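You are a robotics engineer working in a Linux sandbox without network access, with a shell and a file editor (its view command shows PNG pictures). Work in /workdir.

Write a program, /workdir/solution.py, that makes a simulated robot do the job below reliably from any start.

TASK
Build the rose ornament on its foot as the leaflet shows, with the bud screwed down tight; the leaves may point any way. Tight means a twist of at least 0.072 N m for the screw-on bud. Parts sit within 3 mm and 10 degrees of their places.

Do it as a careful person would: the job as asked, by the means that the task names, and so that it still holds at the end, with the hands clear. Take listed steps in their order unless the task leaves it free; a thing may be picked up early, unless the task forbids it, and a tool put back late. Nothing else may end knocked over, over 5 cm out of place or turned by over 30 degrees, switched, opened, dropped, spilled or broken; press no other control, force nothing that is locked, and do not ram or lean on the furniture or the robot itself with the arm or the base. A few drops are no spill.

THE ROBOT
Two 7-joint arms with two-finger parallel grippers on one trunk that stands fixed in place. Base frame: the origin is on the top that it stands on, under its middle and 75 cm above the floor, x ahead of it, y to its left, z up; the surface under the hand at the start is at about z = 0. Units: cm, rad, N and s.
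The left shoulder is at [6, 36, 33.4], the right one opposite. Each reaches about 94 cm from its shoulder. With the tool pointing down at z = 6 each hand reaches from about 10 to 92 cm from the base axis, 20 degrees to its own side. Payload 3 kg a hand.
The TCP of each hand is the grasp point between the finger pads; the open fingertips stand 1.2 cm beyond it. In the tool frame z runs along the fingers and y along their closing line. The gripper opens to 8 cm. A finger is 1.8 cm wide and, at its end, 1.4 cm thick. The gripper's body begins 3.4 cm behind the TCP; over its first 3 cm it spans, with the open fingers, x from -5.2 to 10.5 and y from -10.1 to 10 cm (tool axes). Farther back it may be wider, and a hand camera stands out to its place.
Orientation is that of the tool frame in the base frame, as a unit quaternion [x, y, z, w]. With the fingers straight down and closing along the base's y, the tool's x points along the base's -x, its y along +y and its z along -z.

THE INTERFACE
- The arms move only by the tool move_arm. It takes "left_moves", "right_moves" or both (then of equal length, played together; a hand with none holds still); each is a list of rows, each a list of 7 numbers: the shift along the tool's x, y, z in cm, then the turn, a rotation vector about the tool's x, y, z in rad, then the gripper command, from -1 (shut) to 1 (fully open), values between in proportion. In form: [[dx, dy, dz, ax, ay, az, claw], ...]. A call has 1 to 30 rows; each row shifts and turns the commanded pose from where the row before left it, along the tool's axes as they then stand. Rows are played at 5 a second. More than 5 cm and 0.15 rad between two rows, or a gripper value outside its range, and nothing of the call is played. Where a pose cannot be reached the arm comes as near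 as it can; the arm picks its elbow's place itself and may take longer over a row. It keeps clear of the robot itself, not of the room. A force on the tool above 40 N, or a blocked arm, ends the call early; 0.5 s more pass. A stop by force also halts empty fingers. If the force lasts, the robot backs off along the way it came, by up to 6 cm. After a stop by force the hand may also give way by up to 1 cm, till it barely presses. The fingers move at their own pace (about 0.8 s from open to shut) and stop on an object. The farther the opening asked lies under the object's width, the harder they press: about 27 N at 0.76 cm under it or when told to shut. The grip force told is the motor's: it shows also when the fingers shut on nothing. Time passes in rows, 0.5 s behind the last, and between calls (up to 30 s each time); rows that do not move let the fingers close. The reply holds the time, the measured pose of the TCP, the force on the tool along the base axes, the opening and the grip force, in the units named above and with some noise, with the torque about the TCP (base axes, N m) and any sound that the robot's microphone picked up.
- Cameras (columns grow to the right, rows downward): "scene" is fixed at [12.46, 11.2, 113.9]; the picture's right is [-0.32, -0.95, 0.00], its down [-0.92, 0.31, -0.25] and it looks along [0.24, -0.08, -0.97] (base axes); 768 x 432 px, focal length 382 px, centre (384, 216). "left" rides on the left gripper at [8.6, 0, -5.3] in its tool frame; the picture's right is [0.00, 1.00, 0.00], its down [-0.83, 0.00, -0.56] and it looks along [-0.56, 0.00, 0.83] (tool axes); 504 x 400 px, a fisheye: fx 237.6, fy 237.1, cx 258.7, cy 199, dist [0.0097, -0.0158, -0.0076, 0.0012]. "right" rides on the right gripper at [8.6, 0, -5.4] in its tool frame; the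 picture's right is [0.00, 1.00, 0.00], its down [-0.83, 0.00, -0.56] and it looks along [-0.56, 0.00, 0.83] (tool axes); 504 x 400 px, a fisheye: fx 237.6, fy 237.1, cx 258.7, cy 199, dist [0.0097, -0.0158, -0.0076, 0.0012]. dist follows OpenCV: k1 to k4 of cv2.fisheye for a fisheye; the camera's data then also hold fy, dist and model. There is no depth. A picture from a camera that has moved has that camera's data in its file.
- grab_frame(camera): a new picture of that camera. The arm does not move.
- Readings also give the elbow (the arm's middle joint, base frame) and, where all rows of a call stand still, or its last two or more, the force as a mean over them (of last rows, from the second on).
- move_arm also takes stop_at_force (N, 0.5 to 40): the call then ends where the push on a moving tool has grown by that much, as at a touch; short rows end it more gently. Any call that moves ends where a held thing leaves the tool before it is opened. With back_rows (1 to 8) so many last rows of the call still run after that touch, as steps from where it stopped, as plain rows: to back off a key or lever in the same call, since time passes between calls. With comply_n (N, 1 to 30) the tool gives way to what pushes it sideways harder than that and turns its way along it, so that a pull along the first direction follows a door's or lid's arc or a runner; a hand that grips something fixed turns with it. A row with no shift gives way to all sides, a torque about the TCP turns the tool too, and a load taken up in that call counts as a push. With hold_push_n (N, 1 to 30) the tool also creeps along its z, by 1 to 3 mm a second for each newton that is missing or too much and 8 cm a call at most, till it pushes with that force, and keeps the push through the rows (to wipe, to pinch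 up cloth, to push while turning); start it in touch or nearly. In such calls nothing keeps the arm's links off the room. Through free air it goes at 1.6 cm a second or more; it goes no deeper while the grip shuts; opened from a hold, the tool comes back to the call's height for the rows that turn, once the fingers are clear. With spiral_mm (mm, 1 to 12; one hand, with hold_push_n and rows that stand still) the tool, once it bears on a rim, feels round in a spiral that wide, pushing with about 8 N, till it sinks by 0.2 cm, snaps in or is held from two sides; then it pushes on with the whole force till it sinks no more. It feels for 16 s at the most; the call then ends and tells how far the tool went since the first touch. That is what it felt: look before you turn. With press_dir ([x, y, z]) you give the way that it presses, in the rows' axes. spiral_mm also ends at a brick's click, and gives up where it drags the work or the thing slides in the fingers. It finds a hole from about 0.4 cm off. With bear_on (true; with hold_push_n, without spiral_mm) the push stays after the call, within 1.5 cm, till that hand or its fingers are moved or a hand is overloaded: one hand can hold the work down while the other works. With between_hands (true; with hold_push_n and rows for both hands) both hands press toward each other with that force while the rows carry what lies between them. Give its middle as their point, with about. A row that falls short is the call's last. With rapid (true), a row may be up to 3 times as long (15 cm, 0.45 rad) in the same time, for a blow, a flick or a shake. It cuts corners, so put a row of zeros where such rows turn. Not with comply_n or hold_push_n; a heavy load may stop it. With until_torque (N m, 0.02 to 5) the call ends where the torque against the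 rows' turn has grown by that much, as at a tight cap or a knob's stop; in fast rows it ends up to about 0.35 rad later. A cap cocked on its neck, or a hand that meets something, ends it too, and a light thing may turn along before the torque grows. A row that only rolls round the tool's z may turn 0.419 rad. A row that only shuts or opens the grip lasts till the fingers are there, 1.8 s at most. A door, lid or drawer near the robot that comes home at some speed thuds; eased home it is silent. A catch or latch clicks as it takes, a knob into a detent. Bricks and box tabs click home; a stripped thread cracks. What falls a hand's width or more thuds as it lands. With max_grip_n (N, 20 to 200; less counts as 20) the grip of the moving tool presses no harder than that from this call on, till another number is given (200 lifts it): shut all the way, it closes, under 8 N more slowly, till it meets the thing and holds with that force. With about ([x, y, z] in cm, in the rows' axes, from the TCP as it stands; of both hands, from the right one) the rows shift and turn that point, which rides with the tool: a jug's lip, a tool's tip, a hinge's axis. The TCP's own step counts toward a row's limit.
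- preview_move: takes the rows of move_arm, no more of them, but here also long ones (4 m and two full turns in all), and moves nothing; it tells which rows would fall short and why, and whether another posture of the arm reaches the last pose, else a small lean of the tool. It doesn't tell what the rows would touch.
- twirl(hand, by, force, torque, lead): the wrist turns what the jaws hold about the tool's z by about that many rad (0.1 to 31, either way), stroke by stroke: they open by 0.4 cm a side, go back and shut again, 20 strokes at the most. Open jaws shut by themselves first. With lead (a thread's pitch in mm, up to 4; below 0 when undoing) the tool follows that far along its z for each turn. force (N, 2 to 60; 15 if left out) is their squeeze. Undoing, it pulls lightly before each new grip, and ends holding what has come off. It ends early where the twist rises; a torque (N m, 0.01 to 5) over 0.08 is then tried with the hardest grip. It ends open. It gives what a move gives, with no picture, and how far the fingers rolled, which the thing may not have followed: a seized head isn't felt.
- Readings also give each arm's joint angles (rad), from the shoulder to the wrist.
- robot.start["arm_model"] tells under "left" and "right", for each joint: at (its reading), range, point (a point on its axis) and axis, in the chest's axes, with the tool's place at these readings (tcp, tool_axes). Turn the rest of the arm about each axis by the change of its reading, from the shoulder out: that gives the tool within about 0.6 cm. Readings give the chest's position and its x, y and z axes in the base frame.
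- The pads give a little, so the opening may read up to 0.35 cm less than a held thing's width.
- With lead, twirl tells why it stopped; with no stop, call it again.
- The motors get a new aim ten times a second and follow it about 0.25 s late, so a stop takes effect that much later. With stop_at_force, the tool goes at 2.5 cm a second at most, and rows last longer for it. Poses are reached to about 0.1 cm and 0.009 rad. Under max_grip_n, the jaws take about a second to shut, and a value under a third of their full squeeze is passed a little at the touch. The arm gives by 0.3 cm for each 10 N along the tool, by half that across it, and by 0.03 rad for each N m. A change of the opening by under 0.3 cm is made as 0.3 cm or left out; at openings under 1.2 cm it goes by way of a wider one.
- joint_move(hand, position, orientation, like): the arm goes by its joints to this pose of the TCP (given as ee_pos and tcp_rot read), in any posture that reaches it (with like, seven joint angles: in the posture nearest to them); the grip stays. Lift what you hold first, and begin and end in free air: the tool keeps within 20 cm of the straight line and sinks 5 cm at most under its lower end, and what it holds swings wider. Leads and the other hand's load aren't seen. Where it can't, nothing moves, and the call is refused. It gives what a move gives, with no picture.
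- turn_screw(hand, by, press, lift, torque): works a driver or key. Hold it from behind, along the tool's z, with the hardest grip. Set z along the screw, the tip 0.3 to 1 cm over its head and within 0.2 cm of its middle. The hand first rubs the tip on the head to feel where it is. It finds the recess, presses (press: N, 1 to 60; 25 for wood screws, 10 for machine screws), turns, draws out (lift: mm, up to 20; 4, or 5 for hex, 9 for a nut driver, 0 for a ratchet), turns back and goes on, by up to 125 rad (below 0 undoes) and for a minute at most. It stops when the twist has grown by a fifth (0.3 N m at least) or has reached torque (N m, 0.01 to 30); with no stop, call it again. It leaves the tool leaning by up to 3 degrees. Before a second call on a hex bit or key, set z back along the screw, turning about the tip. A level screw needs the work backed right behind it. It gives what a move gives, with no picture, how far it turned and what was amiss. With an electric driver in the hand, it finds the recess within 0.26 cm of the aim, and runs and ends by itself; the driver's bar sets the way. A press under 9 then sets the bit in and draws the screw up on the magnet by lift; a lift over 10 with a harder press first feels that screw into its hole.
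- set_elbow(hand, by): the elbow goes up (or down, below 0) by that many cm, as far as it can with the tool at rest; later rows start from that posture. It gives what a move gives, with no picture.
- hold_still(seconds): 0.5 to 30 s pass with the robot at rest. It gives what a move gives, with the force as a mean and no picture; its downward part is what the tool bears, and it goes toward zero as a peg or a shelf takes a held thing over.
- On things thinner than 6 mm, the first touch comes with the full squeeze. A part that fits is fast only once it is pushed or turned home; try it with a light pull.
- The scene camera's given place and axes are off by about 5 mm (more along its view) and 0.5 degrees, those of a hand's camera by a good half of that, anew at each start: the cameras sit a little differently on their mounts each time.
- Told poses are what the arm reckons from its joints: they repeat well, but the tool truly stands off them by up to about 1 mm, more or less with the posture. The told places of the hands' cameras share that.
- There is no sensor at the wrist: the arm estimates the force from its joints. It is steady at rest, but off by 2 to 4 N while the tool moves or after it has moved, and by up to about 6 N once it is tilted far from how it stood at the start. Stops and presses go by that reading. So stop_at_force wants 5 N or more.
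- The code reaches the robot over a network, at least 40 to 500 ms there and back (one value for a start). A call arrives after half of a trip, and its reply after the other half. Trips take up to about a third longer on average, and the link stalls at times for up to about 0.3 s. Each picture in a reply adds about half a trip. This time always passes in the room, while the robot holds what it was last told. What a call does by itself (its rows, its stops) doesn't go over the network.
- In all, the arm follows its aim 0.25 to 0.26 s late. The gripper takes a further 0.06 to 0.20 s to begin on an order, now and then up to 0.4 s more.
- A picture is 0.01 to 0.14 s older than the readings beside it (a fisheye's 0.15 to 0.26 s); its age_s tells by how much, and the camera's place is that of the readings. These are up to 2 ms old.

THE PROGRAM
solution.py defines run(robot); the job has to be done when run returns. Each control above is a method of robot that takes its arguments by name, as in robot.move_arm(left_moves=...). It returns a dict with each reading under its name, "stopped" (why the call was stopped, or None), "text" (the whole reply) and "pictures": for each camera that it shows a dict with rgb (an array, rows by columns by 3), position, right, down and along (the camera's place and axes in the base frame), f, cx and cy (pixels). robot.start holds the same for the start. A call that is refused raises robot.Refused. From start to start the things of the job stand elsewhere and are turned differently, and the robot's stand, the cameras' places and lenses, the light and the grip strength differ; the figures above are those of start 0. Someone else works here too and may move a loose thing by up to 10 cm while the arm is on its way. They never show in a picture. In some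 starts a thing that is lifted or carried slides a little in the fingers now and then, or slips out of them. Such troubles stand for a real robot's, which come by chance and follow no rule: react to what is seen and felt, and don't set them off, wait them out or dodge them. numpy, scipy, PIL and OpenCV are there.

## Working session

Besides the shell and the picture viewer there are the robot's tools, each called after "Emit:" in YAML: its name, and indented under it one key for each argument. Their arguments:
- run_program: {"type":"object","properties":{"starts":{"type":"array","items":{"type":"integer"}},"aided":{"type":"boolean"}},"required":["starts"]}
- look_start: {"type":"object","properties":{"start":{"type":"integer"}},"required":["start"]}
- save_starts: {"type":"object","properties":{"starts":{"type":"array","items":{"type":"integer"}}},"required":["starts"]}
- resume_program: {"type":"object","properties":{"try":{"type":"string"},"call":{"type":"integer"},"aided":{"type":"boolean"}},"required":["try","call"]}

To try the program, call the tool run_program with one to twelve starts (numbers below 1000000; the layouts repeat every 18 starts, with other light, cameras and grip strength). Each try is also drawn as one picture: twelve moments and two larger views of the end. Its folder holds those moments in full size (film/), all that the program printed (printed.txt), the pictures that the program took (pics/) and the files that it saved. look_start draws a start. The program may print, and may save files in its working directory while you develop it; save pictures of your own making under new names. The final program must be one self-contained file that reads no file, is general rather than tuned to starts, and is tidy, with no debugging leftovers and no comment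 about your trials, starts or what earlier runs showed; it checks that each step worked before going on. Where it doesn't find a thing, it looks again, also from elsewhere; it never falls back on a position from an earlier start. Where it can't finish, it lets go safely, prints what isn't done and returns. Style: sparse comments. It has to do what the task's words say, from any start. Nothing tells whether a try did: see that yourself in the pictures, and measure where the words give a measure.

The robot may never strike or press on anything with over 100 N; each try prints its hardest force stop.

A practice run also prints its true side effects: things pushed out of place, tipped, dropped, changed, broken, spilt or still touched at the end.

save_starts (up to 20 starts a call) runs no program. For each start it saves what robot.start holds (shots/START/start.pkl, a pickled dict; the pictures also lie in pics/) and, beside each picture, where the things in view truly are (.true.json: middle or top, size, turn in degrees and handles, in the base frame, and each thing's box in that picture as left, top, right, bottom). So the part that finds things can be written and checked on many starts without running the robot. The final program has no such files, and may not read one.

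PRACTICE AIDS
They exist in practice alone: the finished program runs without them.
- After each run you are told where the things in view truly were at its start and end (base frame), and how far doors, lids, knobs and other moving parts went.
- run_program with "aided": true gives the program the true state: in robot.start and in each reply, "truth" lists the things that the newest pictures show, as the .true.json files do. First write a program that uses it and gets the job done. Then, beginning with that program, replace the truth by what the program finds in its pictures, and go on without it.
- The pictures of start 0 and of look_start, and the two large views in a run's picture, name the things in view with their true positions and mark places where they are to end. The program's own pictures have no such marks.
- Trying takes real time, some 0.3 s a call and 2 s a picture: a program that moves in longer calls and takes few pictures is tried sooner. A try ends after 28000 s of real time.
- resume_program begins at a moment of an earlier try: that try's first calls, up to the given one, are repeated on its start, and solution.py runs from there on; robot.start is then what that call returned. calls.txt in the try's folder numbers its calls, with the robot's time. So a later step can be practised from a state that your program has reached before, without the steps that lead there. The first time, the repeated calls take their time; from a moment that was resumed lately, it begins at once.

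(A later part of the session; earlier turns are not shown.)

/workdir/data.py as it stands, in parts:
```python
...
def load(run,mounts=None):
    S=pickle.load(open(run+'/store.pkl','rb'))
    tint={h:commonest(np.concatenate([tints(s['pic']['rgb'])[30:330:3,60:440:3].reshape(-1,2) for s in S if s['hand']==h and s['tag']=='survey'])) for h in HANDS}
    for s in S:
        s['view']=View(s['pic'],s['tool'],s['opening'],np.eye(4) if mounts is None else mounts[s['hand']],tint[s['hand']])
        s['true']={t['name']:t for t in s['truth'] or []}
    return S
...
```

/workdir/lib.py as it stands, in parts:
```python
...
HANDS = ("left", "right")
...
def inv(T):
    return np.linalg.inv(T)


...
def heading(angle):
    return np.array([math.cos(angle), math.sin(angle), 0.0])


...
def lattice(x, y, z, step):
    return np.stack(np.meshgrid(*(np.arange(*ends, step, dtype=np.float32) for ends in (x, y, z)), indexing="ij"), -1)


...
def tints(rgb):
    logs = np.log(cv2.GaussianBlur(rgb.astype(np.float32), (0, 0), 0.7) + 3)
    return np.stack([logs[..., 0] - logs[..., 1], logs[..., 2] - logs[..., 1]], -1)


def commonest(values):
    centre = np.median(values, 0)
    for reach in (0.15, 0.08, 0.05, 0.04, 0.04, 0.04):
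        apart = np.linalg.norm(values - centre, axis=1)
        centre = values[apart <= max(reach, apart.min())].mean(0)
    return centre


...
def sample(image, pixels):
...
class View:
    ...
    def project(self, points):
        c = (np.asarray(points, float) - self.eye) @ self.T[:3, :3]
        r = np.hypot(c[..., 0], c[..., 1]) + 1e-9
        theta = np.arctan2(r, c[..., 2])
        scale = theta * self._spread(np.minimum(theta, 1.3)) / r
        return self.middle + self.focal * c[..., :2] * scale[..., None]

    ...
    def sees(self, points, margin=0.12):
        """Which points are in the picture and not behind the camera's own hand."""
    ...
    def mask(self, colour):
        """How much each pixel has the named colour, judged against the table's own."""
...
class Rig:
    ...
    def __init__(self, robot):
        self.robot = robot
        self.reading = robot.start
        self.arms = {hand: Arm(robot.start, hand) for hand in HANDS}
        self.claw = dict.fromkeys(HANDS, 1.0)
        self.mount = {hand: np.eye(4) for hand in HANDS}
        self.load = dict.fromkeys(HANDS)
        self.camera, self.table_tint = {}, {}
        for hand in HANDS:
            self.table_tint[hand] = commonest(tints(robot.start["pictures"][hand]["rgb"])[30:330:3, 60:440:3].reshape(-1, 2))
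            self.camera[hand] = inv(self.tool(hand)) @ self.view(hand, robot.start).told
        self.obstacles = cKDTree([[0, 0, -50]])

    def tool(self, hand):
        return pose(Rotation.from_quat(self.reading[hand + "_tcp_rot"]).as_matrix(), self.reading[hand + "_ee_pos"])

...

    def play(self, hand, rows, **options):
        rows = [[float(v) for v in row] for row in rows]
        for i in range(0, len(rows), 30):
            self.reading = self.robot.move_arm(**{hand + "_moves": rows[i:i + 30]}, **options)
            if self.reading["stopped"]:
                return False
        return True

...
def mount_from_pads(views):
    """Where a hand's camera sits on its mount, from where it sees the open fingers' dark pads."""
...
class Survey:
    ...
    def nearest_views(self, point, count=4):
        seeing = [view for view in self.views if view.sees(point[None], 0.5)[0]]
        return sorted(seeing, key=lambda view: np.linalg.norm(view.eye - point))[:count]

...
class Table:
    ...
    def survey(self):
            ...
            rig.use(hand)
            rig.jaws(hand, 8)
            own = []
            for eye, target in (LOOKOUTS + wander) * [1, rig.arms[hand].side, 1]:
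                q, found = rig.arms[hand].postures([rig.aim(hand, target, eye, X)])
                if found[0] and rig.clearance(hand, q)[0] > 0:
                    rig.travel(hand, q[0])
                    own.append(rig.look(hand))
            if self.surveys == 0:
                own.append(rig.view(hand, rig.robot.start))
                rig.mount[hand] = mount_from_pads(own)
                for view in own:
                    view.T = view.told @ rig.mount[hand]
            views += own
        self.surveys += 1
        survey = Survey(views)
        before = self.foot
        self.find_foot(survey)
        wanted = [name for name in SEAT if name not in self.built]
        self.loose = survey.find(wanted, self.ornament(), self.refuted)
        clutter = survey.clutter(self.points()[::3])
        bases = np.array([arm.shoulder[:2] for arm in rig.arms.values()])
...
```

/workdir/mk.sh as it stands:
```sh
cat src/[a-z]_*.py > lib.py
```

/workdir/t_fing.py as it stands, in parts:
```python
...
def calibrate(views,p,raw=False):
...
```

View /workdir/m1.png

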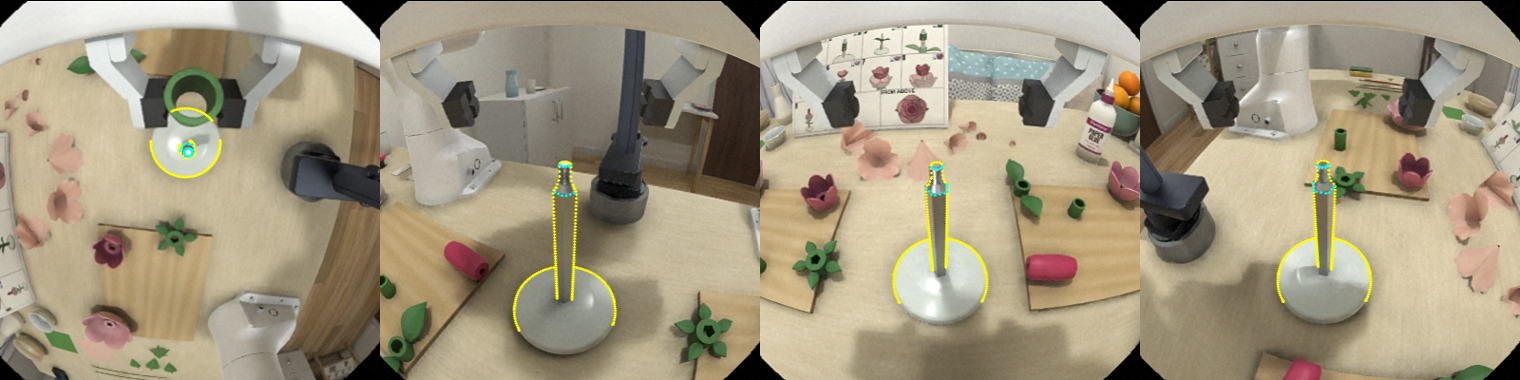

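View /workdir/m0.png

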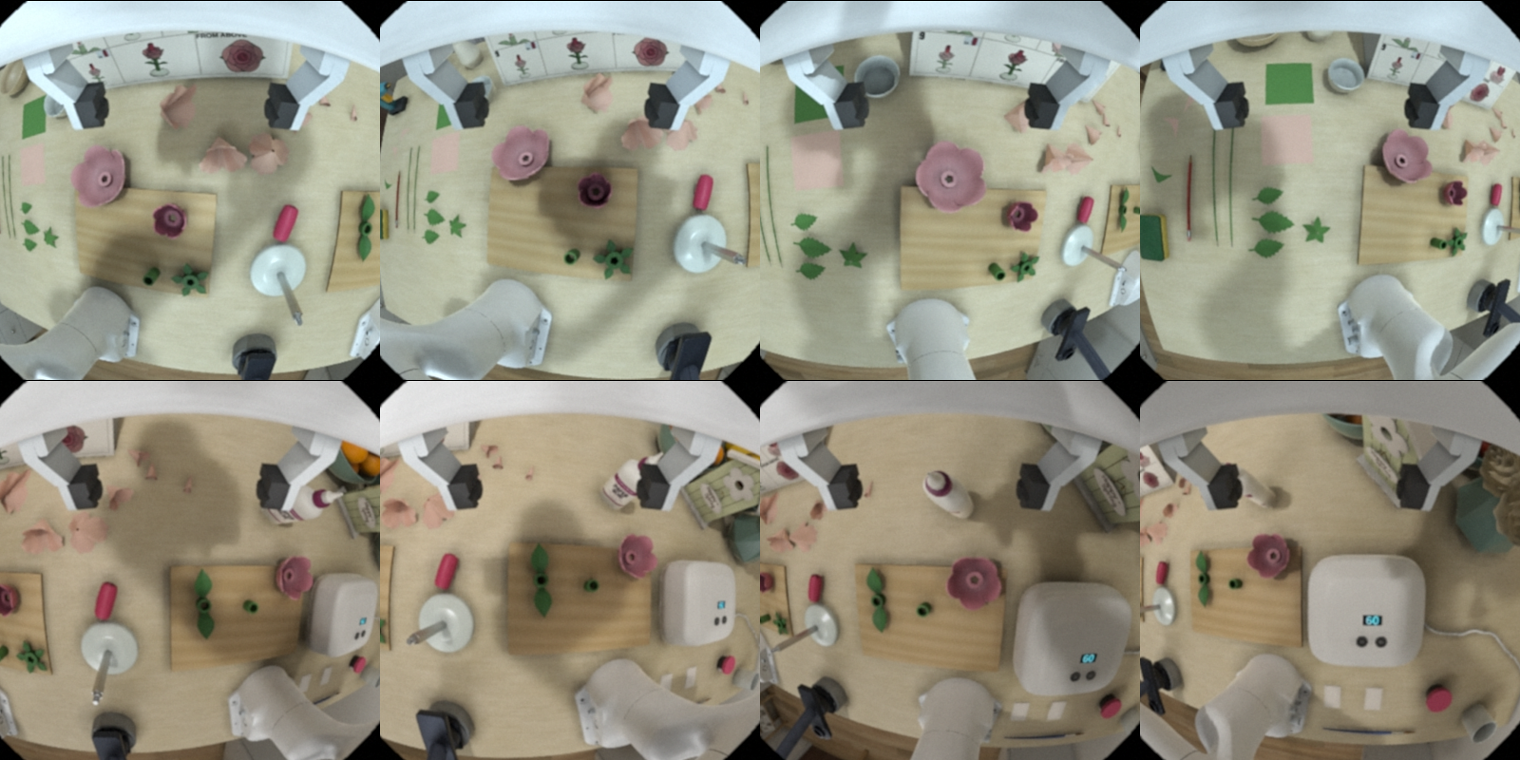

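```bash
cd /workdir && cat > t2.py <<'EOF'
import data,dv
from lib import *
np.set_printoptions(precision=2, suppress=True, linewidth=200)
def stat(v,c):
    ring=np.array([c+r*heading(a)+z*Z for r,z in((3.5,1.9),(4.8,1.7)) for a in np.arange(0,6.28,.2)])
    out=np.array([c+r*heading(a) for r in (7,) for a in np.arange(0,6.28,.2)])
    if v.sees(ring,0.5).mean()<.9: return None
    red,blue=np.moveaxis(tints(v.rgb)-v.table_tint,-1,0)
    im=np.stack([0.8*red+0.6*blue,0.8*blue-0.6*red,v.smooth.max(-1),v.mask('white')],-1).astype(np.float32)
    return np.concatenate([np.median(sample(im,v.project(ring)),0),np.median(sample(im,v.project(out)),0)])
def show(tag,vs,c):
    for h in HANDS:
        r=[x for x in (stat(v,c) for v,hh in vs if hh==h) if x is not None]
        if r: r=np.array(r); print(tag,h[0],len(r),'foot',np.median(r,0)[:4],'rng',r[:,0].min().round(2),r[:,0].max().round(2),r[:,1].min().round(2),'out',np.median(r,0)[4:],'tint',[v for v,hh in vs if hh==h][0].table_tint)
for run in data.RUNS:
    S=data.load(run); c=next(np.array(s['true']['ornament foot']['centre'])*[1,1,0] for s in S if 'ornament foot' in s['true'])
    show(run[-7:],[(s['view'],s['hand']) for s in S],c)
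for run in ('019_start36','019_start52'):
    V,F=dv.load(run); c=np.array(V[3]['truth']['foot']['centre'])*[1,1,0]
    show(run[-7:],[(d['view'],d['hand']) for d in V[:22]],c)
EOF
python3 t2.py
```

```text
_start0 l 3 foot [  0.     0.17 194.21   1.  ] rng 0.0 0.01 0.17 out [ -0.     0.01 170.14   0.  ] tint [ 0.07 -0.19]
_start0 r 6 foot [  0.01   0.18 187.26   1.  ] rng 0.0 0.01 0.18 out [  0.     0.01 168.36   0.  ] tint [ 0.07 -0.24]
start19 l 7 foot [  0.     0.16 186.1    1.  ] rng -0.0 0.01 0.15 out [ -0.     0.01 155.98   0.  ] tint [ 0.   -0.14]
start19 r 5 foot [  0.     0.16 225.35   1.  ] rng 0.0 0.0 0.16 out [ -0.     0.01 198.51   0.  ] tint [-0.   -0.13]
start20 l 8 foot [  0.     0.16 177.99   1.  ] rng -0.0 0.0 0.14 out [ -0.     0.   161.59   0.  ] tint [ 0.06 -0.16]
start20 r 5 foot [  0.     0.17 190.04   1.  ] rng 0.0 0.0 0.1 out [ -0.     0.01 179.36   0.  ] tint [ 0.09 -0.21]
start21 l 6 foot [  0.     0.16 173.9    1.  ] rng -0.0 0.0 0.15 out [ -0.01  -0.   162.98   0.  ] tint [ 0.11 -0.25]
start21 r 3 foot [  0.     0.17 171.57   1.  ] rng 0.0 0.0 0.17 out [ -0.     0.01 158.91   0.  ] tint [ 0.09 -0.21]
start22 l 8 foot [  0.     0.16 236.04   1.  ] rng -0.0 0.01 0.13 out [  0.     0.   214.75   0.  ] tint [ 0.13 -0.22]
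start22 r 3 foot [  0.     0.17 235.28   1.  ] rng 0.0 0.0 0.16 out [  0.     0.01 221.76   0.  ] tint [ 0.14 -0.23]
start23 l 7 foot [  0.     0.16 184.81   1.  ] rng 0.0 0.01 0.15 out [ -0.    -0.   161.89   0.  ] tint [ 0.09 -0.2 ]
start23 r 3 foot [  0.     0.17 202.59   1.  ] rng 0.0 0.01 0.17 out [ -0.     0.01 191.54   0.  ] tint [ 0.13 -0.24]
start24 l 4 foot [  0.01   0.18 215.17   1.  ] rng 0.01 0.01 0.17 out [ -0.01  -0.01 193.04   0.  ] tint [ 0.13 -0.25]
start24 r 9 foot [  0.01   0.18 173.69   1.  ] rng 0.0 0.01 0.16 out [ -0.01  -0.   155.     0.  ] tint [ 0.12 -0.25]
start26 l 6 foot [  0.     0.16 176.93   1.  ] rng -0.0 0.0 0.14 out [ -0.    -0.   153.89   0.  ] tint [ 0.1  -0.21]
start26 r 6 foot [  0.     0.17 217.15   1.  ] rng -0.0 0.0 0.16 out [  0.     0.01 202.17   0.  ] tint [ 0.09 -0.22]
start27 l 8 foot [  0.     0.16 186.39   1.  ] rng -0.0 0.01 0.15 out [ -0.     0.   159.58   0.  ] tint [ 0.06 -0.15]
start27 r 5 foot [  0.     0.16 220.48   1.  ] rng 0.0 0.01 0.15 out [  0.     0.01 203.23   0.  ] tint [ 0.08 -0.16]
start28 l 3 foot [  0.01   0.18 163.93   1.  ] rng 0.0 0.01 0.17 out [ -0.01  -0.01 147.29   0.  ] tint [ 0.13 -0.27]
start28 r 10 foot [  0.01   0.19 160.88   1.  ] rng 0.0 0.01 0.15 out [ -0.     0.01 147.88   0.  ] tint [ 0.13 -0.28]
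start29 l 5 foot [  0.01   0.17 192.75   1.  ] rng 0.0 0.01 0.17 out [ -0.     0.   174.76   0.  ] tint [ 0.06 -0.2 ]
start29 r 7 foot [  0.     0.18 157.46   1.  ] rng 0.0 0.01 0.15 out [ -0.     0.   134.43   0.  ] tint [ 0.02 -0.16]
start30 l 6 foot [  0.     0.17 159.18   1.  ] rng 0.0 0.01 0.17 out [ -0.    -0.01 148.58   0.  ] tint [ 0.1  -0.21]
start30 r 4 foot [  0.     0.17 186.23   1.  ] rng 0.0 0.01 0.17 out [ -0.     0.01 177.81   0.  ] tint [ 0.13 -0.23]
start36 l 6 foot [ -0.03   0.05 195.3    0.  ] rng -0.03 -0.03 0.04 out [ -0.03  -0.11 174.83   0.  ] tint [ 0.03 -0.08]
start36 r 7 foot [  0.     0.16 220.56   1.  ] rng 0.0 0.01 0.14 out [ -0.     0.   193.99   0.  ] tint [ 0.07 -0.19]
start52 l 12 foot [ -0.03   0.04 210.26   0.  ] rng -0.03 -0.03 0.03 out [ -0.03  -0.13 172.41   0.  ] tint [-0.07 -0.01]
start52 r 10 foot [  0.01   0.17 174.33   1.  ] rng 0.0 0.01 0.17 out [  0.     0.   159.03   0.  ] tint [ 0.08 -0.2 ]
```

```bash
cd /workdir && cat > ed.py <<'EOF'
def sub(path, old, new, count=1):
    s=open(path).read()
    assert s.count(old)>=1, (path, old)
    open(path,'w').write(s.replace(old,new,count))
def between(path, a, b, new):
    s=open(path).read(); i=s.index(a); j=s.index(b,i) if b else len(s)
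    open(path,'w').write(s[:i]+new+s[j:])
EOF
python3 - <<'EOF'
from ed import *
between('src/d_rig.py','        self.camera, self.table_tint','        self.obstacles','''        self.table_tint = dict.fromkeys(HANDS)
        self.camera = {hand: inv(self.tool(hand)) @ self.view(hand, robot.start).told for hand in HANDS}
''')
sub('src/d_rig.py','''    def play(''','''    def calibrate(self, hand, views):
        """Learns the camera's mount and the table's colour from views with open fingers."""
        places = lattice((14, 56), (-54, 54), (0, 1), 1).reshape(-1, 3)
        self.table_tint[hand] = commonest(np.concatenate(
            [sample(tints(view.rgb), view.project(places[view.sees(places, 0.5)])) for view in views]))
        self.mount[hand] = mount_from_pads(views)
        for view in views:
            view.T, view.table_tint = view.told @ self.mount[hand], self.table_tint[hand]

    def play(''')
between('src/j_table.py','            if self.surveys == 0:','            views += own','''            if rig.table_tint[hand] is None:
                own.append(rig.view(hand, rig.robot.start))
                rig.calibrate(hand, own)
''')
sub('src/h_survey.py','''        return sorted(seeing, key=lambda view: np.linalg.norm(view.eye - point))[:count]''','''        return sorted(seeing, key=lambda view: np.linalg.norm(view.eye - point))[:count * (len(seeing) > 1)]''')
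EOF
./mk.sh; cat > t2.py <<'EOF'
import data,dv
from lib import *
np.set_printoptions(precision=2, suppress=True, linewidth=200)
def tt(views):
    places = lattice((14, 56), (-54, 54), (0, 1), 1).reshape(-1, 3)
    return commonest(np.concatenate([sample(tints(view.rgb), view.project(places[view.sees(places, 0.5)])) for view in views]))
for run in data.RUNS:
    S=data.load(run)
    print(run[-7:],[tt(vs)-vs[0].table_tint for vs in ([s['view'] for s in S if s['hand']==h and s['tag']=='survey'] for h in HANDS)])
for run in ('019_start36','019_start52'):
    V,F=dv.load(run)
    print(run[-7:],[tt(vs)-vs[0].table_tint for vs in ([s['view'] for s in V[:8] if s['hand']==h] for h in HANDS)])
EOF
python3 t2.py; cat lib.py x_dev.py > solution.py
```

```text
_start0 [array([ 0., -0.], dtype=float32), array([ 0., -0.], dtype=float32)]
start19 [array([ 0., -0.], dtype=float32), array([ 0., -0.], dtype=float32)]
start20 [array([ 0., -0.], dtype=float32), array([ 0., -0.], dtype=float32)]
start21 [array([ 0., -0.], dtype=float32), array([ 0., -0.], dtype=float32)]
start22 [array([ 0., -0.], dtype=float32), array([ 0., -0.], dtype=float32)]
start23 [array([ 0.  , -0.01], dtype=float32), array([ 0., -0.], dtype=float32)]
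start24 [array([ 0.  , -0.01], dtype=float32), array([ 0.  , -0.01], dtype=float32)]
start26 [array([ 0., -0.], dtype=float32), array([ 0., -0.], dtype=float32)]
start27 [array([ 0., -0.], dtype=float32), array([ 0., -0.], dtype=float32)]
start28 [array([ 0.  , -0.01], dtype=float32), array([ 0., -0.], dtype=float32)]
start29 [array([ 0., -0.], dtype=float32), array([ 0., -0.], dtype=float32)]
start30 [array([ 0., -0.], dtype=float32), array([ 0., -0.], dtype=float32)]
start36 [array([ 0.05, -0.11], dtype=float32), array([0., 0.], dtype=float32)]
start52 [array([ 0.05, -0.12], dtype=float32), array([0., 0.], dtype=float32)]
```

Emit:
run_program:
  starts: [36,52]
  aided: true

```text
start 36: the program ran to its end; ended at 1794 s after 1040 calls; force stops 1, the hardest at 40 N; side effects: none; picture: runs/020_start36/film.png
truly, at the start (base frame, cm): ornament foot middle [21.7, -1.9, 8.7], turned 71.0 degrees; leaf collar middle [35.8, -14.5, 1.9], turned 8.0 degrees; short stem sleeve middle [31.1, -22.7, 2.2], turned -177.0 degrees; sepal star middle [22.1, 13.6, 1.7], turned -12.0 degrees; large petal cup middle [35.8, 38.7, 3.2], turned -127.0 degrees; medium petal cup middle [35.7, -36.6, 3.1], turned -112.0 degrees; small petal cup middle [33.4, 17.1, 2.9], turned -123.0 degrees; screw-on bud middle [21.5, -15.1, 2.5], turned 1.0 degrees; glue nozzle middle [48.0, -34.5, 16.9], turned to 120.0 degrees (shut 0.0, open 120.0); glue bottle collar middle [48.0, -34.5, 15.0], turned -128.0 degrees; glue bottle middle [48.0, -34.5, 7.8], turned -128.0 degrees; bird house ornament middle [50.9, -60.7, 13.8], turned -144.0 degrees; leaflet middle [66.8, 18.0, 13.3], turned -90.0 degrees; oval sign middle [50.0, -59.5, 9.1], turned -144.0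 degrees; thirty second key middle [20.7, -55.9, 9.9], slid to -0.0 (shut 0.0, open 0.2); orange middle [64.7, -52.6, 10.6], turned -41.0 degrees
truly, at the end (base frame, cm): ornament foot middle [21.6, -1.9, 8.7], turned 71.0 degrees; long stem sleeve middle [21.6, -2.0, 4.8], turned -129.0 degrees; leaf collar middle [21.6, -2.0, 7.8], turned 15.0 degrees; short stem sleeve middle [21.6, -2.0, 9.8], turned -21.0 degrees; sepal star middle [22.0, -2.0, 11.9], turned 72.0 degrees; large petal cup middle [21.4, -1.8, 14.9], turned 69.0 degrees; medium petal cup middle [21.8, -2.0, 16.1], turned 69.0 degrees; small petal cup middle [21.6, -2.0, 17.1], turned 142.0 degrees; screw-on bud middle [31.6, 20.8, 2.4], turned 81.0 degrees; glue nozzle middle [48.0, -34.5, 16.9], turned to 120.0 degrees (shut 0.0, open 120.0); glue bottle collar middle [48.0, -34.5, 15.0], turned -128.0 degrees
truly, parts that move: glue nozzle turns from 0 (shut) to 120 (open) degrees: 120 at the start, 120 to 120 on the way, 120 at the end; thirty second key slides from 0 (shut) to 2 (open) mm: -0 at the start, -0 to -0 on the way, -0 at the end; sixty second key slides from 0 (shut) to 2 (open) mm: -0 at the start, -0 to -0 on the way, -0 at the end

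start 52: the program ran to its end; ended at 2756 s after 1637 calls; force stops 0; side effects: none; picture: runs/020_start52/film.png
truly, at the start (base frame, cm): ornament foot middle [21.4, -1.8, 8.7], turned -160.0 degrees; long stem sleeve middle [19.7, 22.1, 2.9], turned -93.0 degrees; leaf collar middle [29.7, -19.4, 1.9], turned 5.0 degrees; short stem sleeve middle [28.8, -28.9, 2.2], turned -55.0 degrees; sepal star middle [19.3, 14.3, 1.7], turned 32.0 degrees; large petal cup middle [38.5, 31.7, 2.8], turned 142.0 degrees; medium petal cup middle [34.8, -37.8, 3.1], turned 122.0 degrees; small petal cup middle [31.4, 18.1, 2.9], turned -108.0 degrees; screw-on bud middle [31.0, -2.0, 1.6], turned 73.0 degrees; glue nozzle middle [48.0, -34.5, 16.9], turned to 120.0 degrees (shut 0.0, open 120.0); glue bottle collar middle [48.0, -34.5, 15.0], turned -128.0 degrees; bird house ornament middle [50.9, -60.7, 13.8], turned -144.0 degrees; oval sign middle [50.0, -59.5, 9.1], turned -144.0 degrees; leaflet middle [66.8, 18.0, 13.3], turned -90.0 degrees; glue bottle middle [48.0, -34.5, 7.8], turned -128.0 degrees; orange middle [67.4, -59.1, 16.4], turned -90.0 degrees
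truly, at the end (base frame, cm): ornament foot middle [21.4, -1.8, 8.7], turned -161.0 degrees; long stem sleeve middle [21.4, -1.8, 4.8], turned -53.0 degrees; leaf collar middle [21.4, -1.8, 7.8], turned 130.0 degrees; short stem sleeve middle [21.4, -1.7, 9.8], turned -92.0 degrees; sepal star middle [21.7, -1.6, 11.9], turned 127.0 degrees; large petal cup middle [21.2, -1.7, 14.9], turned 53.0 degrees; medium petal cup middle [21.2, -1.8, 16.1], turned -89.0 degrees; small petal cup middle [21.4, -1.8, 17.1], turned -163.0 degrees; screw-on bud middle [29.6, -5.3, 1.5], turned -111.0 degrees; glue nozzle middle [48.0, -34.5, 16.9], turned to 120.0 degrees (shut 0.0, open 120.0); glue bottle collar middle [48.0, -34.5, 15.0], turned -128.0 degrees
truly, parts that move: glue nozzle turns from 0 (shut) to 120 (open) degrees: 120 at the start, 120 to 120 on the way, 120 at the end; thirty second key slides from 0 (shut) to 2 (open) mm: -0 at the start, -0 to -0 on the way, -0 at the end; sixty second key slides from 0 (shut) to 2 (open) mm: -0 at the start, -0 to -0 on the way, -0 at the end
```

```bash
cd /workdir; for s in 36 52; do echo == $s; grep -a "^Trouble\|^add\|^shift\|^screw\|^take\|^thread\|^Not\|^The\|  ->" runs/020_start$s/log.txt | cut -c1-110 | head -70; done
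```

```text
== 36
shift ['bud']  t=0 call 44 cpu 9
  -> left (3.2, -90) rest [ 44.45 -20.89   1.61] axis [-0.14 -0.99 -0.  ]
take bud: left kind (3.2, -90) hover 15 q [ 1.27  0.24  0.    2.3   0.02  0.58 -0.46]
add ['long sleeve']  t=126 call 75 cpu 17
take long sleeve: left kind (2.9, 50) hover 15 q [ 0.57 -0.07 -0.    2.74  0.1   1.34  0.06]
thread ['left', 'long sleeve']  t=176 call 105 cpu 19
add ['leaf collar']  t=0 call 115 cpu 20
take leaf collar: left kind (1.5, 0) hover 15 q [ 1.04  0.36 -0.    2.08  0.    0.69  1.17]
thread ['left', 'leaf collar']  t=235 call 137 cpu 22
add ['short sleeve']  t=0 call 153 cpu 22
take short sleeve: left kind (2.0, 0) hover 15 q [ 1.17  0.49 -0.    1.87  0.    0.78 -2.33]
thread ['left', 'short sleeve']  t=298 call 176 cpu 24
add ['sepal star']  t=0 call 184 cpu 25
take sepal star: right kind (2.3, 0) hover 15 q [ 1.26  0.22  0.    2.32 -0.    0.61  0.52]
Trouble: the sepal star does not sit in the hand as it should
add ['sepal star']  t=0 call 241 cpu 32
take sepal star: right kind (2.3, 0) hover 15 q [ 1.26  0.22  0.    2.32 -0.    0.61  0.51]
thread ['right', 'sepal star']  t=448 call 268 cpu 33
Trouble: the sepal star does not go on the stem
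add ['sepal star']  t=0 call 365 cpu 41
take sepal star: right kind (2.3, 0) hover 15 q [ 1.26  0.22 -0.    2.31  0.    0.61 -0.11]
thread ['right', 'sepal star']  t=638 call 390 cpu 42
add ['large cup']  t=0 call 397 cpu 42
take large cup: right kind (1, 0) hover 15 q [ 1.11  0.62  0.07  1.89 -0.04  0.09 -1.61]
thread ['right', 'large cup']  t=693 call 423 cpu 45
add ['medium cup']  t=0 call 432 cpu 45
take medium cup: left kind (1, 0) hover 15 q [1.13 0.66 0.01 1.7  0.39 0.47 0.77]
thread ['left', 'medium cup']  t=762 call 463 cpu 48
add ['small cup']  t=0 call 470 cpu 48
take small cup: left kind (1, 0) hover 15 q [ 0.46 -0.2  -0.    2.83  0.33  0.62 -0.71]
thread ['left', 'small cup']  t=810 call 494 cpu 51
add ['bud']  t=0 call 501 cpu 51
shift ['bud']  t=0 call 513 cpu 52
  -> left (3.2, -90) rest [ 34.89 -19.56   1.6 ] axis [ 0.99 -0.14 -0.  ]
take bud: left kind (3.2, -90) hover 15 q [ 1.    0.73 -0.    1.47  0.    0.94 -0.71]
add ['bud']  t=916 call 548 cpu 72
shift ['bud']  t=0 call 556 cpu 73
  -> left (3.2, -90) rest [ 34.89 -19.55   1.62] axis [ 0.99 -0.14  0.  ]
take bud: left kind (3.2, -90) hover 15 q [0.97 0.65 0.   1.57 0.24 1.13 0.7 ]
Trouble: the bud does not sit in the hand as it should
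add ['bud']  t=0 call 612 cpu 96
shift ['bud']  t=0 call 622 cpu 97
  -> right (3.2, -90) rest [28.91 22.53  1.62] axis [ 0.99 -0.17  0.  ]
take bud: right kind (3.2, -90) hover 15 q [ 0.38 -0.04 -0.    2.62  0.21  0.83  0.39]
Trouble: the bud does not sit in the hand as it should
add ['bud']  t=0 call 685 cpu 121
shift ['bud']  t=0 call 694 cpu 123
  -> right (3.2, -90) rest [28.9  22.5   1.62] axis [ 0.99 -0.16  0.  ]
take bud: right kind (3.2, -90) hover 15 q [ 0.37 -0.03 -0.    2.61  0.22  0.86  0.37]
Trouble: the bud does not sit in the hand as it should
add ['bud']  t=0 call 748 cpu 148
shift ['bud']  t=0 call 758 cpu 149
  -> right (3.2, 110) rest [28.9  22.5   1.61] axis [ 0.99 -0.16  0.  ]
take bud: right kind (3.2, 110) hover 15 q [ 0.45 -0.18  0.    2.84 -0.02  0.46 -2.52]
add ['bud']  t=1373 call 788 cpu 168
take bud: left kind (4.5, 70) hover 15 q [ 0.44 -0.15 -0.    2.74  0.12  0.89 -2.95]
Trouble: the bud has been moved
add ['bud']  t=0 call 835 cpu 173
take bud: left kind (4.5, 70) hover 15 q [ 0.44 -0.17 -0.    2.77  0.12  0.85 -2.94]
Trouble: the bud does not sit in the hand as it should
add ['bud']  t=0 call 897 cpu 178
take bud: left kind (4.5, 70) hover 15 q [ 0.45 -0.14 -0.    2.74  0.13  0.89 -2.95]
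Trouble: the bud does not sit in the hand as it should
add ['bud']  t=0 call 948 cpu 183
take bud: left kind (4.5, 70) hover 15 q [ 0.47 -0.16 -0.    2.75  0.12  0.87 -2.95]
Trouble: the bud does not sit in the hand as it should
add ['bud']  t=0 call 1009 cpu 188
take bud: left kind (4.5, 70) hover 15 q [ 0.47 -0.16 -0.    2.75  0.1   0.86 -2.97]
Trouble: the bud does not sit in the hand as it should
Not done: the bud is not on the stem, the bud is not tight.
== 52
shift ['bud']  t=0 call 44 cpu 10
  -> right (3.2, 90) rest [ 44.97 -13.01   1.62] axis [-0.95  0.32 -0.  ]
take bud: right kind (3.2, 90) hover 15 q [ 0.93 -0.02  0.    2.66 -0.    0.51 -1.88]
Trouble: the bud does not sit in the hand as it should
shift ['bud']  t=0 call 106 cpu 26
  -> right (3.2, 90) rest [ 44.97 -13.01   1.62] axis [-0.95  0.32 -0.  ]
take bud: right kind (3.2, 90) hover 15 q [ 0.94 -0.01 -0.    2.64 -0.    0.51 -1.88]
Trouble: the bud does not sit in the hand as it should
add ['long sleeve']  t=0 call 167 cpu 42
take long sleeve: right kind (2.9, 50) hover 15 q [1.09 0.73 0.   1.51 0.65 1.53 0.66]
thread ['right', 'long sleeve']  t=338 call 196 cpu 45
shift ['bud']  t=0 call 207 cpu 46
  -> right (3.2, 90) rest [ 44.98 -12.99   1.62] axis [-0.95  0.32 -0.  ]
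take bud: right kind (3.2, 90) hover 15 q [ 0.93 -0.05  0.    2.69 -0.    0.5  -1.9 ]
Trouble: the bud does not sit in the hand as it should
shift ['bud']  t=0 call 271 cpu 61
  -> right (3.2, 90) rest [ 44.97 -13.02   1.62] axis [-0.95  0.32 -0.  ]
take bud: right kind (3.2, 90) hover 15 q [ 0.91 -0.1  -0.    2.74 -0.    0.49 -1.9 ]
Trouble: the bud does not sit in the hand as it should
add ['leaf collar']  t=0 call 334 cpu 76
take leaf collar: left kind (1.5, 0) hover 15 q [ 1.17  0.4  -0.    2.02  0.    0.72 -1.89]
thread ['left', 'leaf collar']  t=627 call 363 cpu 79
shift ['bud']  t=0 call 371 cpu 80
Trouble: there is no way to grip the bud
shift ['bud']  t=0 call 398 cpu 87
  -> left (4.5, 70) rest [ 35.05 -16.93   1.61] axis [ 0.94 -0.34 -0.  ]
take bud: left kind (4.5, 70) hover 15 q [ 0.95  0.25  0.    2.21  0.22  0.96 -2.69]
Trouble: the bud has been moved
add ['short sleeve']  t=0 call 453 cpu 102
take short sleeve: right kind (1.9, 50) hover 15 q [ 0.63 -0.02  0.    2.68 -0.38  1.3  -0.24]
thread ['right', 'short sleeve']  t=845 call 487 cpu 104
Trouble: the short sleeve does not sit in the hand as it should
add ['short sleeve']  t=0 call 530 cpu 112
take short sleeve: right kind (1.9, 50) hover 15 q [ 0.65 -0.02  0.    2.68 -0.4   1.3  -0.24]
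thread ['right', 'short sleeve']  t=964 call 559 cpu 114
shift ['bud']  t=0 call 568 cpu 114
  -> left (4.5, 70) rest [ 39.32 -24.85   1.62] axis [-0.42  0.91 -0.  ]
take bud: left kind (4.5, 70) hover 15 q [ 0.95  0.27  0.    2.19  0.23  0.99 -2.7 ]
Trouble: the bud has been moved
shift ['bud']  t=0 call 615 cpu 133
Trouble: there is no way to grip the bud
add ['sepal star']  t=0 call 659 cpu 141
take sepal star: right kind (2.3, 0) hover 15 q [ 1.32  0.22  0.    2.32  0.    0.61 -0.81]
thread ['right', 'sepal star']  t=1188 call 686 cpu 142
shift ['bud']  t=0 call 694 cpu 143
  -> left (4.5, 70) rest [ 39.34 -24.84   1.61] axis [-0.43  0.9  -0.  ]
take bud: left kind (4.5, 70) hover 15 q [ 0.95  0.26  0.    2.2   0.23  0.97 -2.69]
Trouble: the bud has been moved
shift ['bud']  t=0 call 740 cpu 157
  -> left (4.5, 70) rest [ 39.34 -24.84   1.61] axis [-0.43  0.9  -0.  ]
take bud: left kind (4.5, 70) hover 15 q [ 0.95  0.26  0.    2.2   0.23  0.97 -2.69]
Trouble: the bud has been moved
add ['large cup']  t=0 call 794 cpu 175
take large cup: right kind (1, 0) hover 15 q [ 1.27  0.93 -0.01  1.11 -0.29  1.2   0.13]
thread ['right', 'large cup']  t=1426 call 821 cpu 177
shift ['bud']  t=0 call 829 cpu 177
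  -> right (4.5, 70) rest [40.63 -7.17  1.62] axis [ 0.44 -0.9  -0.  ]
take bud: right kind (4.5, 70) hover 15 q [ 0.78 -0.02  0.    2.61  0.43  0.74 -2.38]
Trouble: the bud does not sit in the hand as it should
shift ['bud']  t=0 call 886 cpu 197
  -> right (4.5, 70) rest [35.03 42.97  1.62] axis [-0.33 -0.94 -0.  ]
take bud: right kind (4.5, 70) hover 15 q [ 0.78 -0.02  0.    2.61  0.43  0.74 -2.38]
Trouble: the bud does not sit in the hand as it should
add ['medium cup']  t=0 call 932 cpu 216
take medium cup: left kind (1, 0) hover 15 q [1.19 0.65 0.   1.74 0.14 0.37 1.31]
Trouble: no clear way for the left arm
add ['medium cup']  t=0 call 975 cpu 225
take medium cup: left kind (-1, 0) hover 15 q [ 1.17  0.65  0.02  1.74  0.1   0.37 -1.8 ]
thread ['left', 'medium cup']  t=1750 call 1007 cpu 228
shift ['bud']  t=0 call 1014 cpu 228
```

```bash
cd /workdir && for s in 36 52; do grep -a -B1 "^Trouble" runs/020_start$s/log.txt | grep -a "fit#" | cut -c1-130 | head -12; done; grep -a "stopped\|40 N" runs/020_start36/log.txt | grep -av "as much as was asked" | cut -c1-250 | head
```

```text
   fit#54 in_hand<take sepal star v[38] 0.00 moved 0.05/1.5 err [-0.07 -0.06 11.5 ] tilt 1/0 dyaw -1
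   fit#160 in_hand<take bud v[105] 0.57 moved 0.16/1.2 err [0.06 0.01 0.04] tilt 108/107
   fit#175 in_hand<shift bud v[120] 0.58 moved 0.05/2.3 err [-0.    0.07  0.02] tilt 91/91
   fit#190 in_hand<shift bud v[135] 0.56 moved 0.09/4.0 err [0.02 0.03 0.12] tilt 88/90
   fit#209 take<add bud v[150] 0.53 moved 0.04/0.0 err [ 0.04 -0.04  0.01] tilt 90/89
   fit#218 in_hand<take bud v[162] 0.24 moved 0.13/1.4 err [ 0.04 -0.11  0.  ] tilt 89/89
   fit#228 in_hand<take bud v[174] 0.23 moved 0.12/1.0 err [ 0.07 -0.13  0.  ] tilt 91/89
   fit#238 in_hand<take bud v[183] 0.28 moved 0.08/2.1 err [ 0.04 -0.09 -0.03] tilt 89/89
   fit#248 in_hand<take bud v[195] 0.20 moved 0.19/0.9 err [ 0.09 -0.16 -0.08] tilt 88/89
   fit#8 in_hand<take bud v[14] 0.40 moved 0.05/1.3 err [ 0.15 -0.13  0.07] tilt 89/89
   fit#16 in_hand<take bud v[26] 0.44 moved 0.09/1.8 err [ 0.1  -0.06  0.12] tilt 89/89
   fit#33 in_hand<take bud v[43] 0.41 moved 0.11/0.6 err [ 0.15 -0.08  0.15] tilt 90/89
   fit#41 in_hand<take bud v[55] 0.43 moved 0.17/1.1 err [ 0.06 -0.05  0.1 ] tilt 89/89
   fit#68 take<shift bud v[78] 0.50 moved 0.12/0.1 err [ 0.02 -0.16  0.02] tilt 89/89
   fit#81 in_hand<thread short sleeve v[92] 0.58 moved 0.19/1.6 err [ 0.02 -0.09  0.18] tilt 2/1
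   fit#101 take<shift bud v[108] 0.43 moved 0.06/0.3 err [ 0.1  -0.14  0.12] tilt 90/89
   fit#125 take<shift bud v[133] 0.41 moved 0.08/0.5 err [-0.03 -0.13 -0.04] tilt 89/89
   fit#133 take<shift bud v[142] 0.53 moved 0.08/0.3 err [ 0.   -0.13 -0.02] tilt 89/89
   fit#157 in_hand<take bud v[160] 0.30 moved 0.63/4.4 err [ 0.03  0.   -0.46] tilt 86/89
   fit#167 in_hand<take bud v[172] 0.28 moved 0.09/0.6 err [ 0.09 -0.02  0.02] tilt 89/89
   fit#198 take<shift bud v[194] 0.49 moved 0.06/0.8 err [-0.06 -0.05 -0.15] tilt 90/89
  call 202 move_arm play<jaws<take<add [22.1  13.99  3.44] F[0.3, 0.4, 2.3] M[-0.04, 0.04, 0.01] w2.89 stopped in row 1 (right hand): the force on the tool passed its limit at 40 N (the readings are from after the []
```

```bash
cd /workdir && python3 dv.py 020_start36 160 209 218 54; cp m0.png m1.png; python3 dv.py 020_start52 8 68 81 157; python3 -c "
from PIL import Image; import numpy as np
Image.fromarray(np.vstack([np.array(Image.open(f)) for f in ('m1.png','m0.png')])).save('m0.png')"; grep -a -n "take sepal" -A9 runs/020_start36/log.txt | cut -c1-200 | head -60
```

```text
76:take sepal star: right kind (2.3, 0) hover 15 q [ 1.26  0.22  0.    2.32 -0.    0.61  0.52]
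77-   fit#52 take<add sepal star v[37] 0.87 moved 0.13/0.1 err [-0.1  -0.04 -0.02] tilt 0/0 dyaw 0
78-  call 200 move_arm play<line<feel<take [22.15 13.91  3.44] F[2.4, -1.2, 3.0] M[0.24, 0.21, 0.23] w4.22 stopped in row 11 (right hand): the force on the tool changed by as much as was asked; the co
79-  call 202 move_arm play<jaws<take<add [22.1  13.99  3.44] F[0.3, 0.4, 2.3] M[-0.04, 0.04, 0.01] w2.89 stopped in row 1 (right hand): the force on the tool passed its limit at 40 N (the readings ar
80:   fit#53 in_hand<take sepal star v[38] 0.00 moved 0.00/0.0 err [-0.1  -0.05 11.46] tilt 0/0 dyaw -1
81:   fit#54 in_hand<take sepal star v[38] 0.00 moved 0.05/1.5 err [-0.07 -0.06 11.5 ] tilt 1/0 dyaw -1
82-Trouble: the sepal star does not sit in the hand as it should
83-recover []  t=0 call 206 cpu 26
84-survey []  t=353 call 207 cpu 26
85-   fit#55 fit_ornament<find_foot foot v[43, 39, 44, 40] 0.78 moved 0.16/0.0 err [-0.05 -0.24  0.  ] tilt 0/0 dyaw -2
86-   fit#56 fit_ornament<find_foot foot v[43, 39, 44, 40] 0.77 moved 0.15/0.0 err [-0.05 -0.24  0.  ] tilt 0/0 dyaw -2
87-   fit#57 fit_ornament<find_foot foot v[44, 45, 43, 46] 0.24 moved 0.49/0.0 err [-19.52 -29.    -0.  ] tilt 0/0 dyaw -2
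88-add ['sepal star']  t=0 call 241 cpu 32
89-   fit#58 best_rest<inspect sepal star v[47, 48] 0.87 moved 0.17/0.4 err [-0.13 -0.09 -0.02] tilt 0/0 dyaw -0
90-   fit#59 best_rest<inspect sepal star v[47, 48] 0.70 moved 0.24/1.8 err [-0.14 -0.1   0.64] tilt 179/0 dyaw -0
91:take sepal star: right kind (2.3, 0) hover 15 q [ 1.26  0.22  0.    2.32 -0.    0.61  0.51]
92-   fit#60 take<add sepal star v[49] 0.85 moved 0.13/0.1 err [-0.13  0.04 -0.02] tilt 0/0 dyaw -0
93-  call 258 move_arm play<line<feel<take [22.01 14.08  3.45] F[2.6, -2.5, 1.0] M[0.19, 0.29, 0.12] w4.15 stopped in row 11 (right hand): the force on the tool changed by as much as was asked; the co
94-  call 260 move_arm play<jaws<take<add [22.03 14.01  3.42] F[0.3, -1.2, 6.2] M[0.23, 0.24, 0.09] w2.86  []
95:   fit#61 in_hand<take sepal star v[50] 0.82 moved 0.04/0.5 err [-0.04  0.02  0.04] tilt 0/0 dyaw 0
96:   fit#62 in_hand<take sepal star v[50] 0.88 moved 0.11/1.0 err [-0.    0.08 -0.02] tilt 1/0 dyaw -0
97-   fit#63 in_hand<put_on sepal star v[51] 0.82 moved 0.06/0.2 err [ 0.02 -0.01  0.01] tilt 0/0 dyaw -0
98-   fit#64 in_hand<put_on sepal star v[51] 0.89 moved 0.16/0.8 err [ 0.12 -0.04 -0.05] tilt 1/0 dyaw -0
99-   fit#65 fit_ornament<track_foot foot v[51] 0.69 moved 0.15/0.0 err [-0.01 -0.1   0.  ] tilt 0/0 dyaw -2
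100-thread ['right', 'sepal star']  t=448 call 268 cpu 33
101-  call 270 move_arm play<line<feel<thread [21.56 -2.01 18.15] F[3.0, -1.0, 0.1] M[0.49, 0.22, -0.02] w2.86 stopped in row 12 (right hand): the force on the tool changed by as much as was asked; th
102-  call 271 move_arm play<line<feel<thread [21.56 -1.99 18.14] F[1.8, 1.8, 1.7] M[0.14, 0.05, 0.06] w2.86 stopped in row 3 (right hand): the force on the tool changed by as much as was asked; the c
103-   fit#66 in_hand<thread sepal star v[52] 0.80 moved 0.04/0.1 err [ 0.06 -0.04  0.05] tilt 0/1 dyaw -0
104-   fit#67 in_hand<thread sepal star v[52] 0.85 moved 0.13/0.5 err [ 0.15 -0.06 -0.01] tilt 1/1 dyaw -0
105-  call 276 move_arm play<line<feel<thread [21.51 -1.97 18.27] F[2.3, 0.2, 1.7] M[0.29, 0.15, -0.02] w2.86 stopped in row 4 (right hand): the force on the tool changed by as much as was asked; the 
--
151:take sepal star: right kind (2.3, 0) hover 15 q [ 1.26  0.22 -0.    2.31  0.    0.61 -0.11]
152-   fit#91 take<add sepal star v[71] 0.85 moved 0.09/0.1 err [-0.13 -0.02 -0.02] tilt 0/0 dyaw -0
153-  call 380 move_arm play<line<feel<take [22.03 14.06  3.42] F[1.1, -1.6, 2.7] M[0.08, 0.18, 0.06] w4.39 stopped in row 10 (right hand): the force on the tool changed by as much as was asked; the c
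154-  call 382 move_arm play<jaws<take<add [22.09 14.07  3.44] F[2.5, -1.5, 6.5] M[0.17, 0.2, 0.05] w2.86  []
155:   fit#92 in_hand<take sepal star v[72] 0.85 moved 0.07/0.4 err [-0.15 -0.11  0.01] tilt 1/0 dyaw 0
156:   fit#93 in_hand<take sepal star v[72] 0.89 moved 0.12/0.7 err [-0.14 -0.05 -0.04] tilt 1/0 dyaw 0
157-   fit#94 in_hand<put_on sepal star v[73] 0.80 moved 0.12/0.4 err [-0.08 -0.23  0.02] tilt 0/0 dyaw -0
158-   fit#95 in_hand<put_on sepal star v[73] 0.83 moved 0.16/0.4 err [-0.14 -0.23 -0.02] tilt 0/0 dyaw -0
159-   fit#96 fit_ornament<track_foot foot v[73] 0.71 moved 0.09/0.0 err [ 0.01 -0.21  0.  ] tilt 0/0 dyaw -3
160-thread ['right', 'sepal star']  t=638 call 390 cpu 42
161-   fit#97 fit_ornament<track_foot foot v[74] 0.80 moved 0.06/0.0 err [-0.15 -0.29  0.  ] tilt 0/0 dyaw -3
162-   fit#98 on_stem<add sepal star v[74] 0.85 moved 0.02/3.1 err [-0.09 -0.27  0.  ] tilt 0/0 dyaw 0
163-add ['large cup']  t=0 call 397 cpu 42
164-   fit#99 best_rest<inspect large cup v[75, 76] 0.84 moved 0.39/23.8 err [ 0.01 -0.08 -0.01] tilt 0/0 dyaw 0
165-   fit#100 best_rest<inspect large cup v[75, 76] 0.87 moved 0.36/1.4 err [ 0.01 -0.08 -0.02] tilt 0/0 dyaw 0
```

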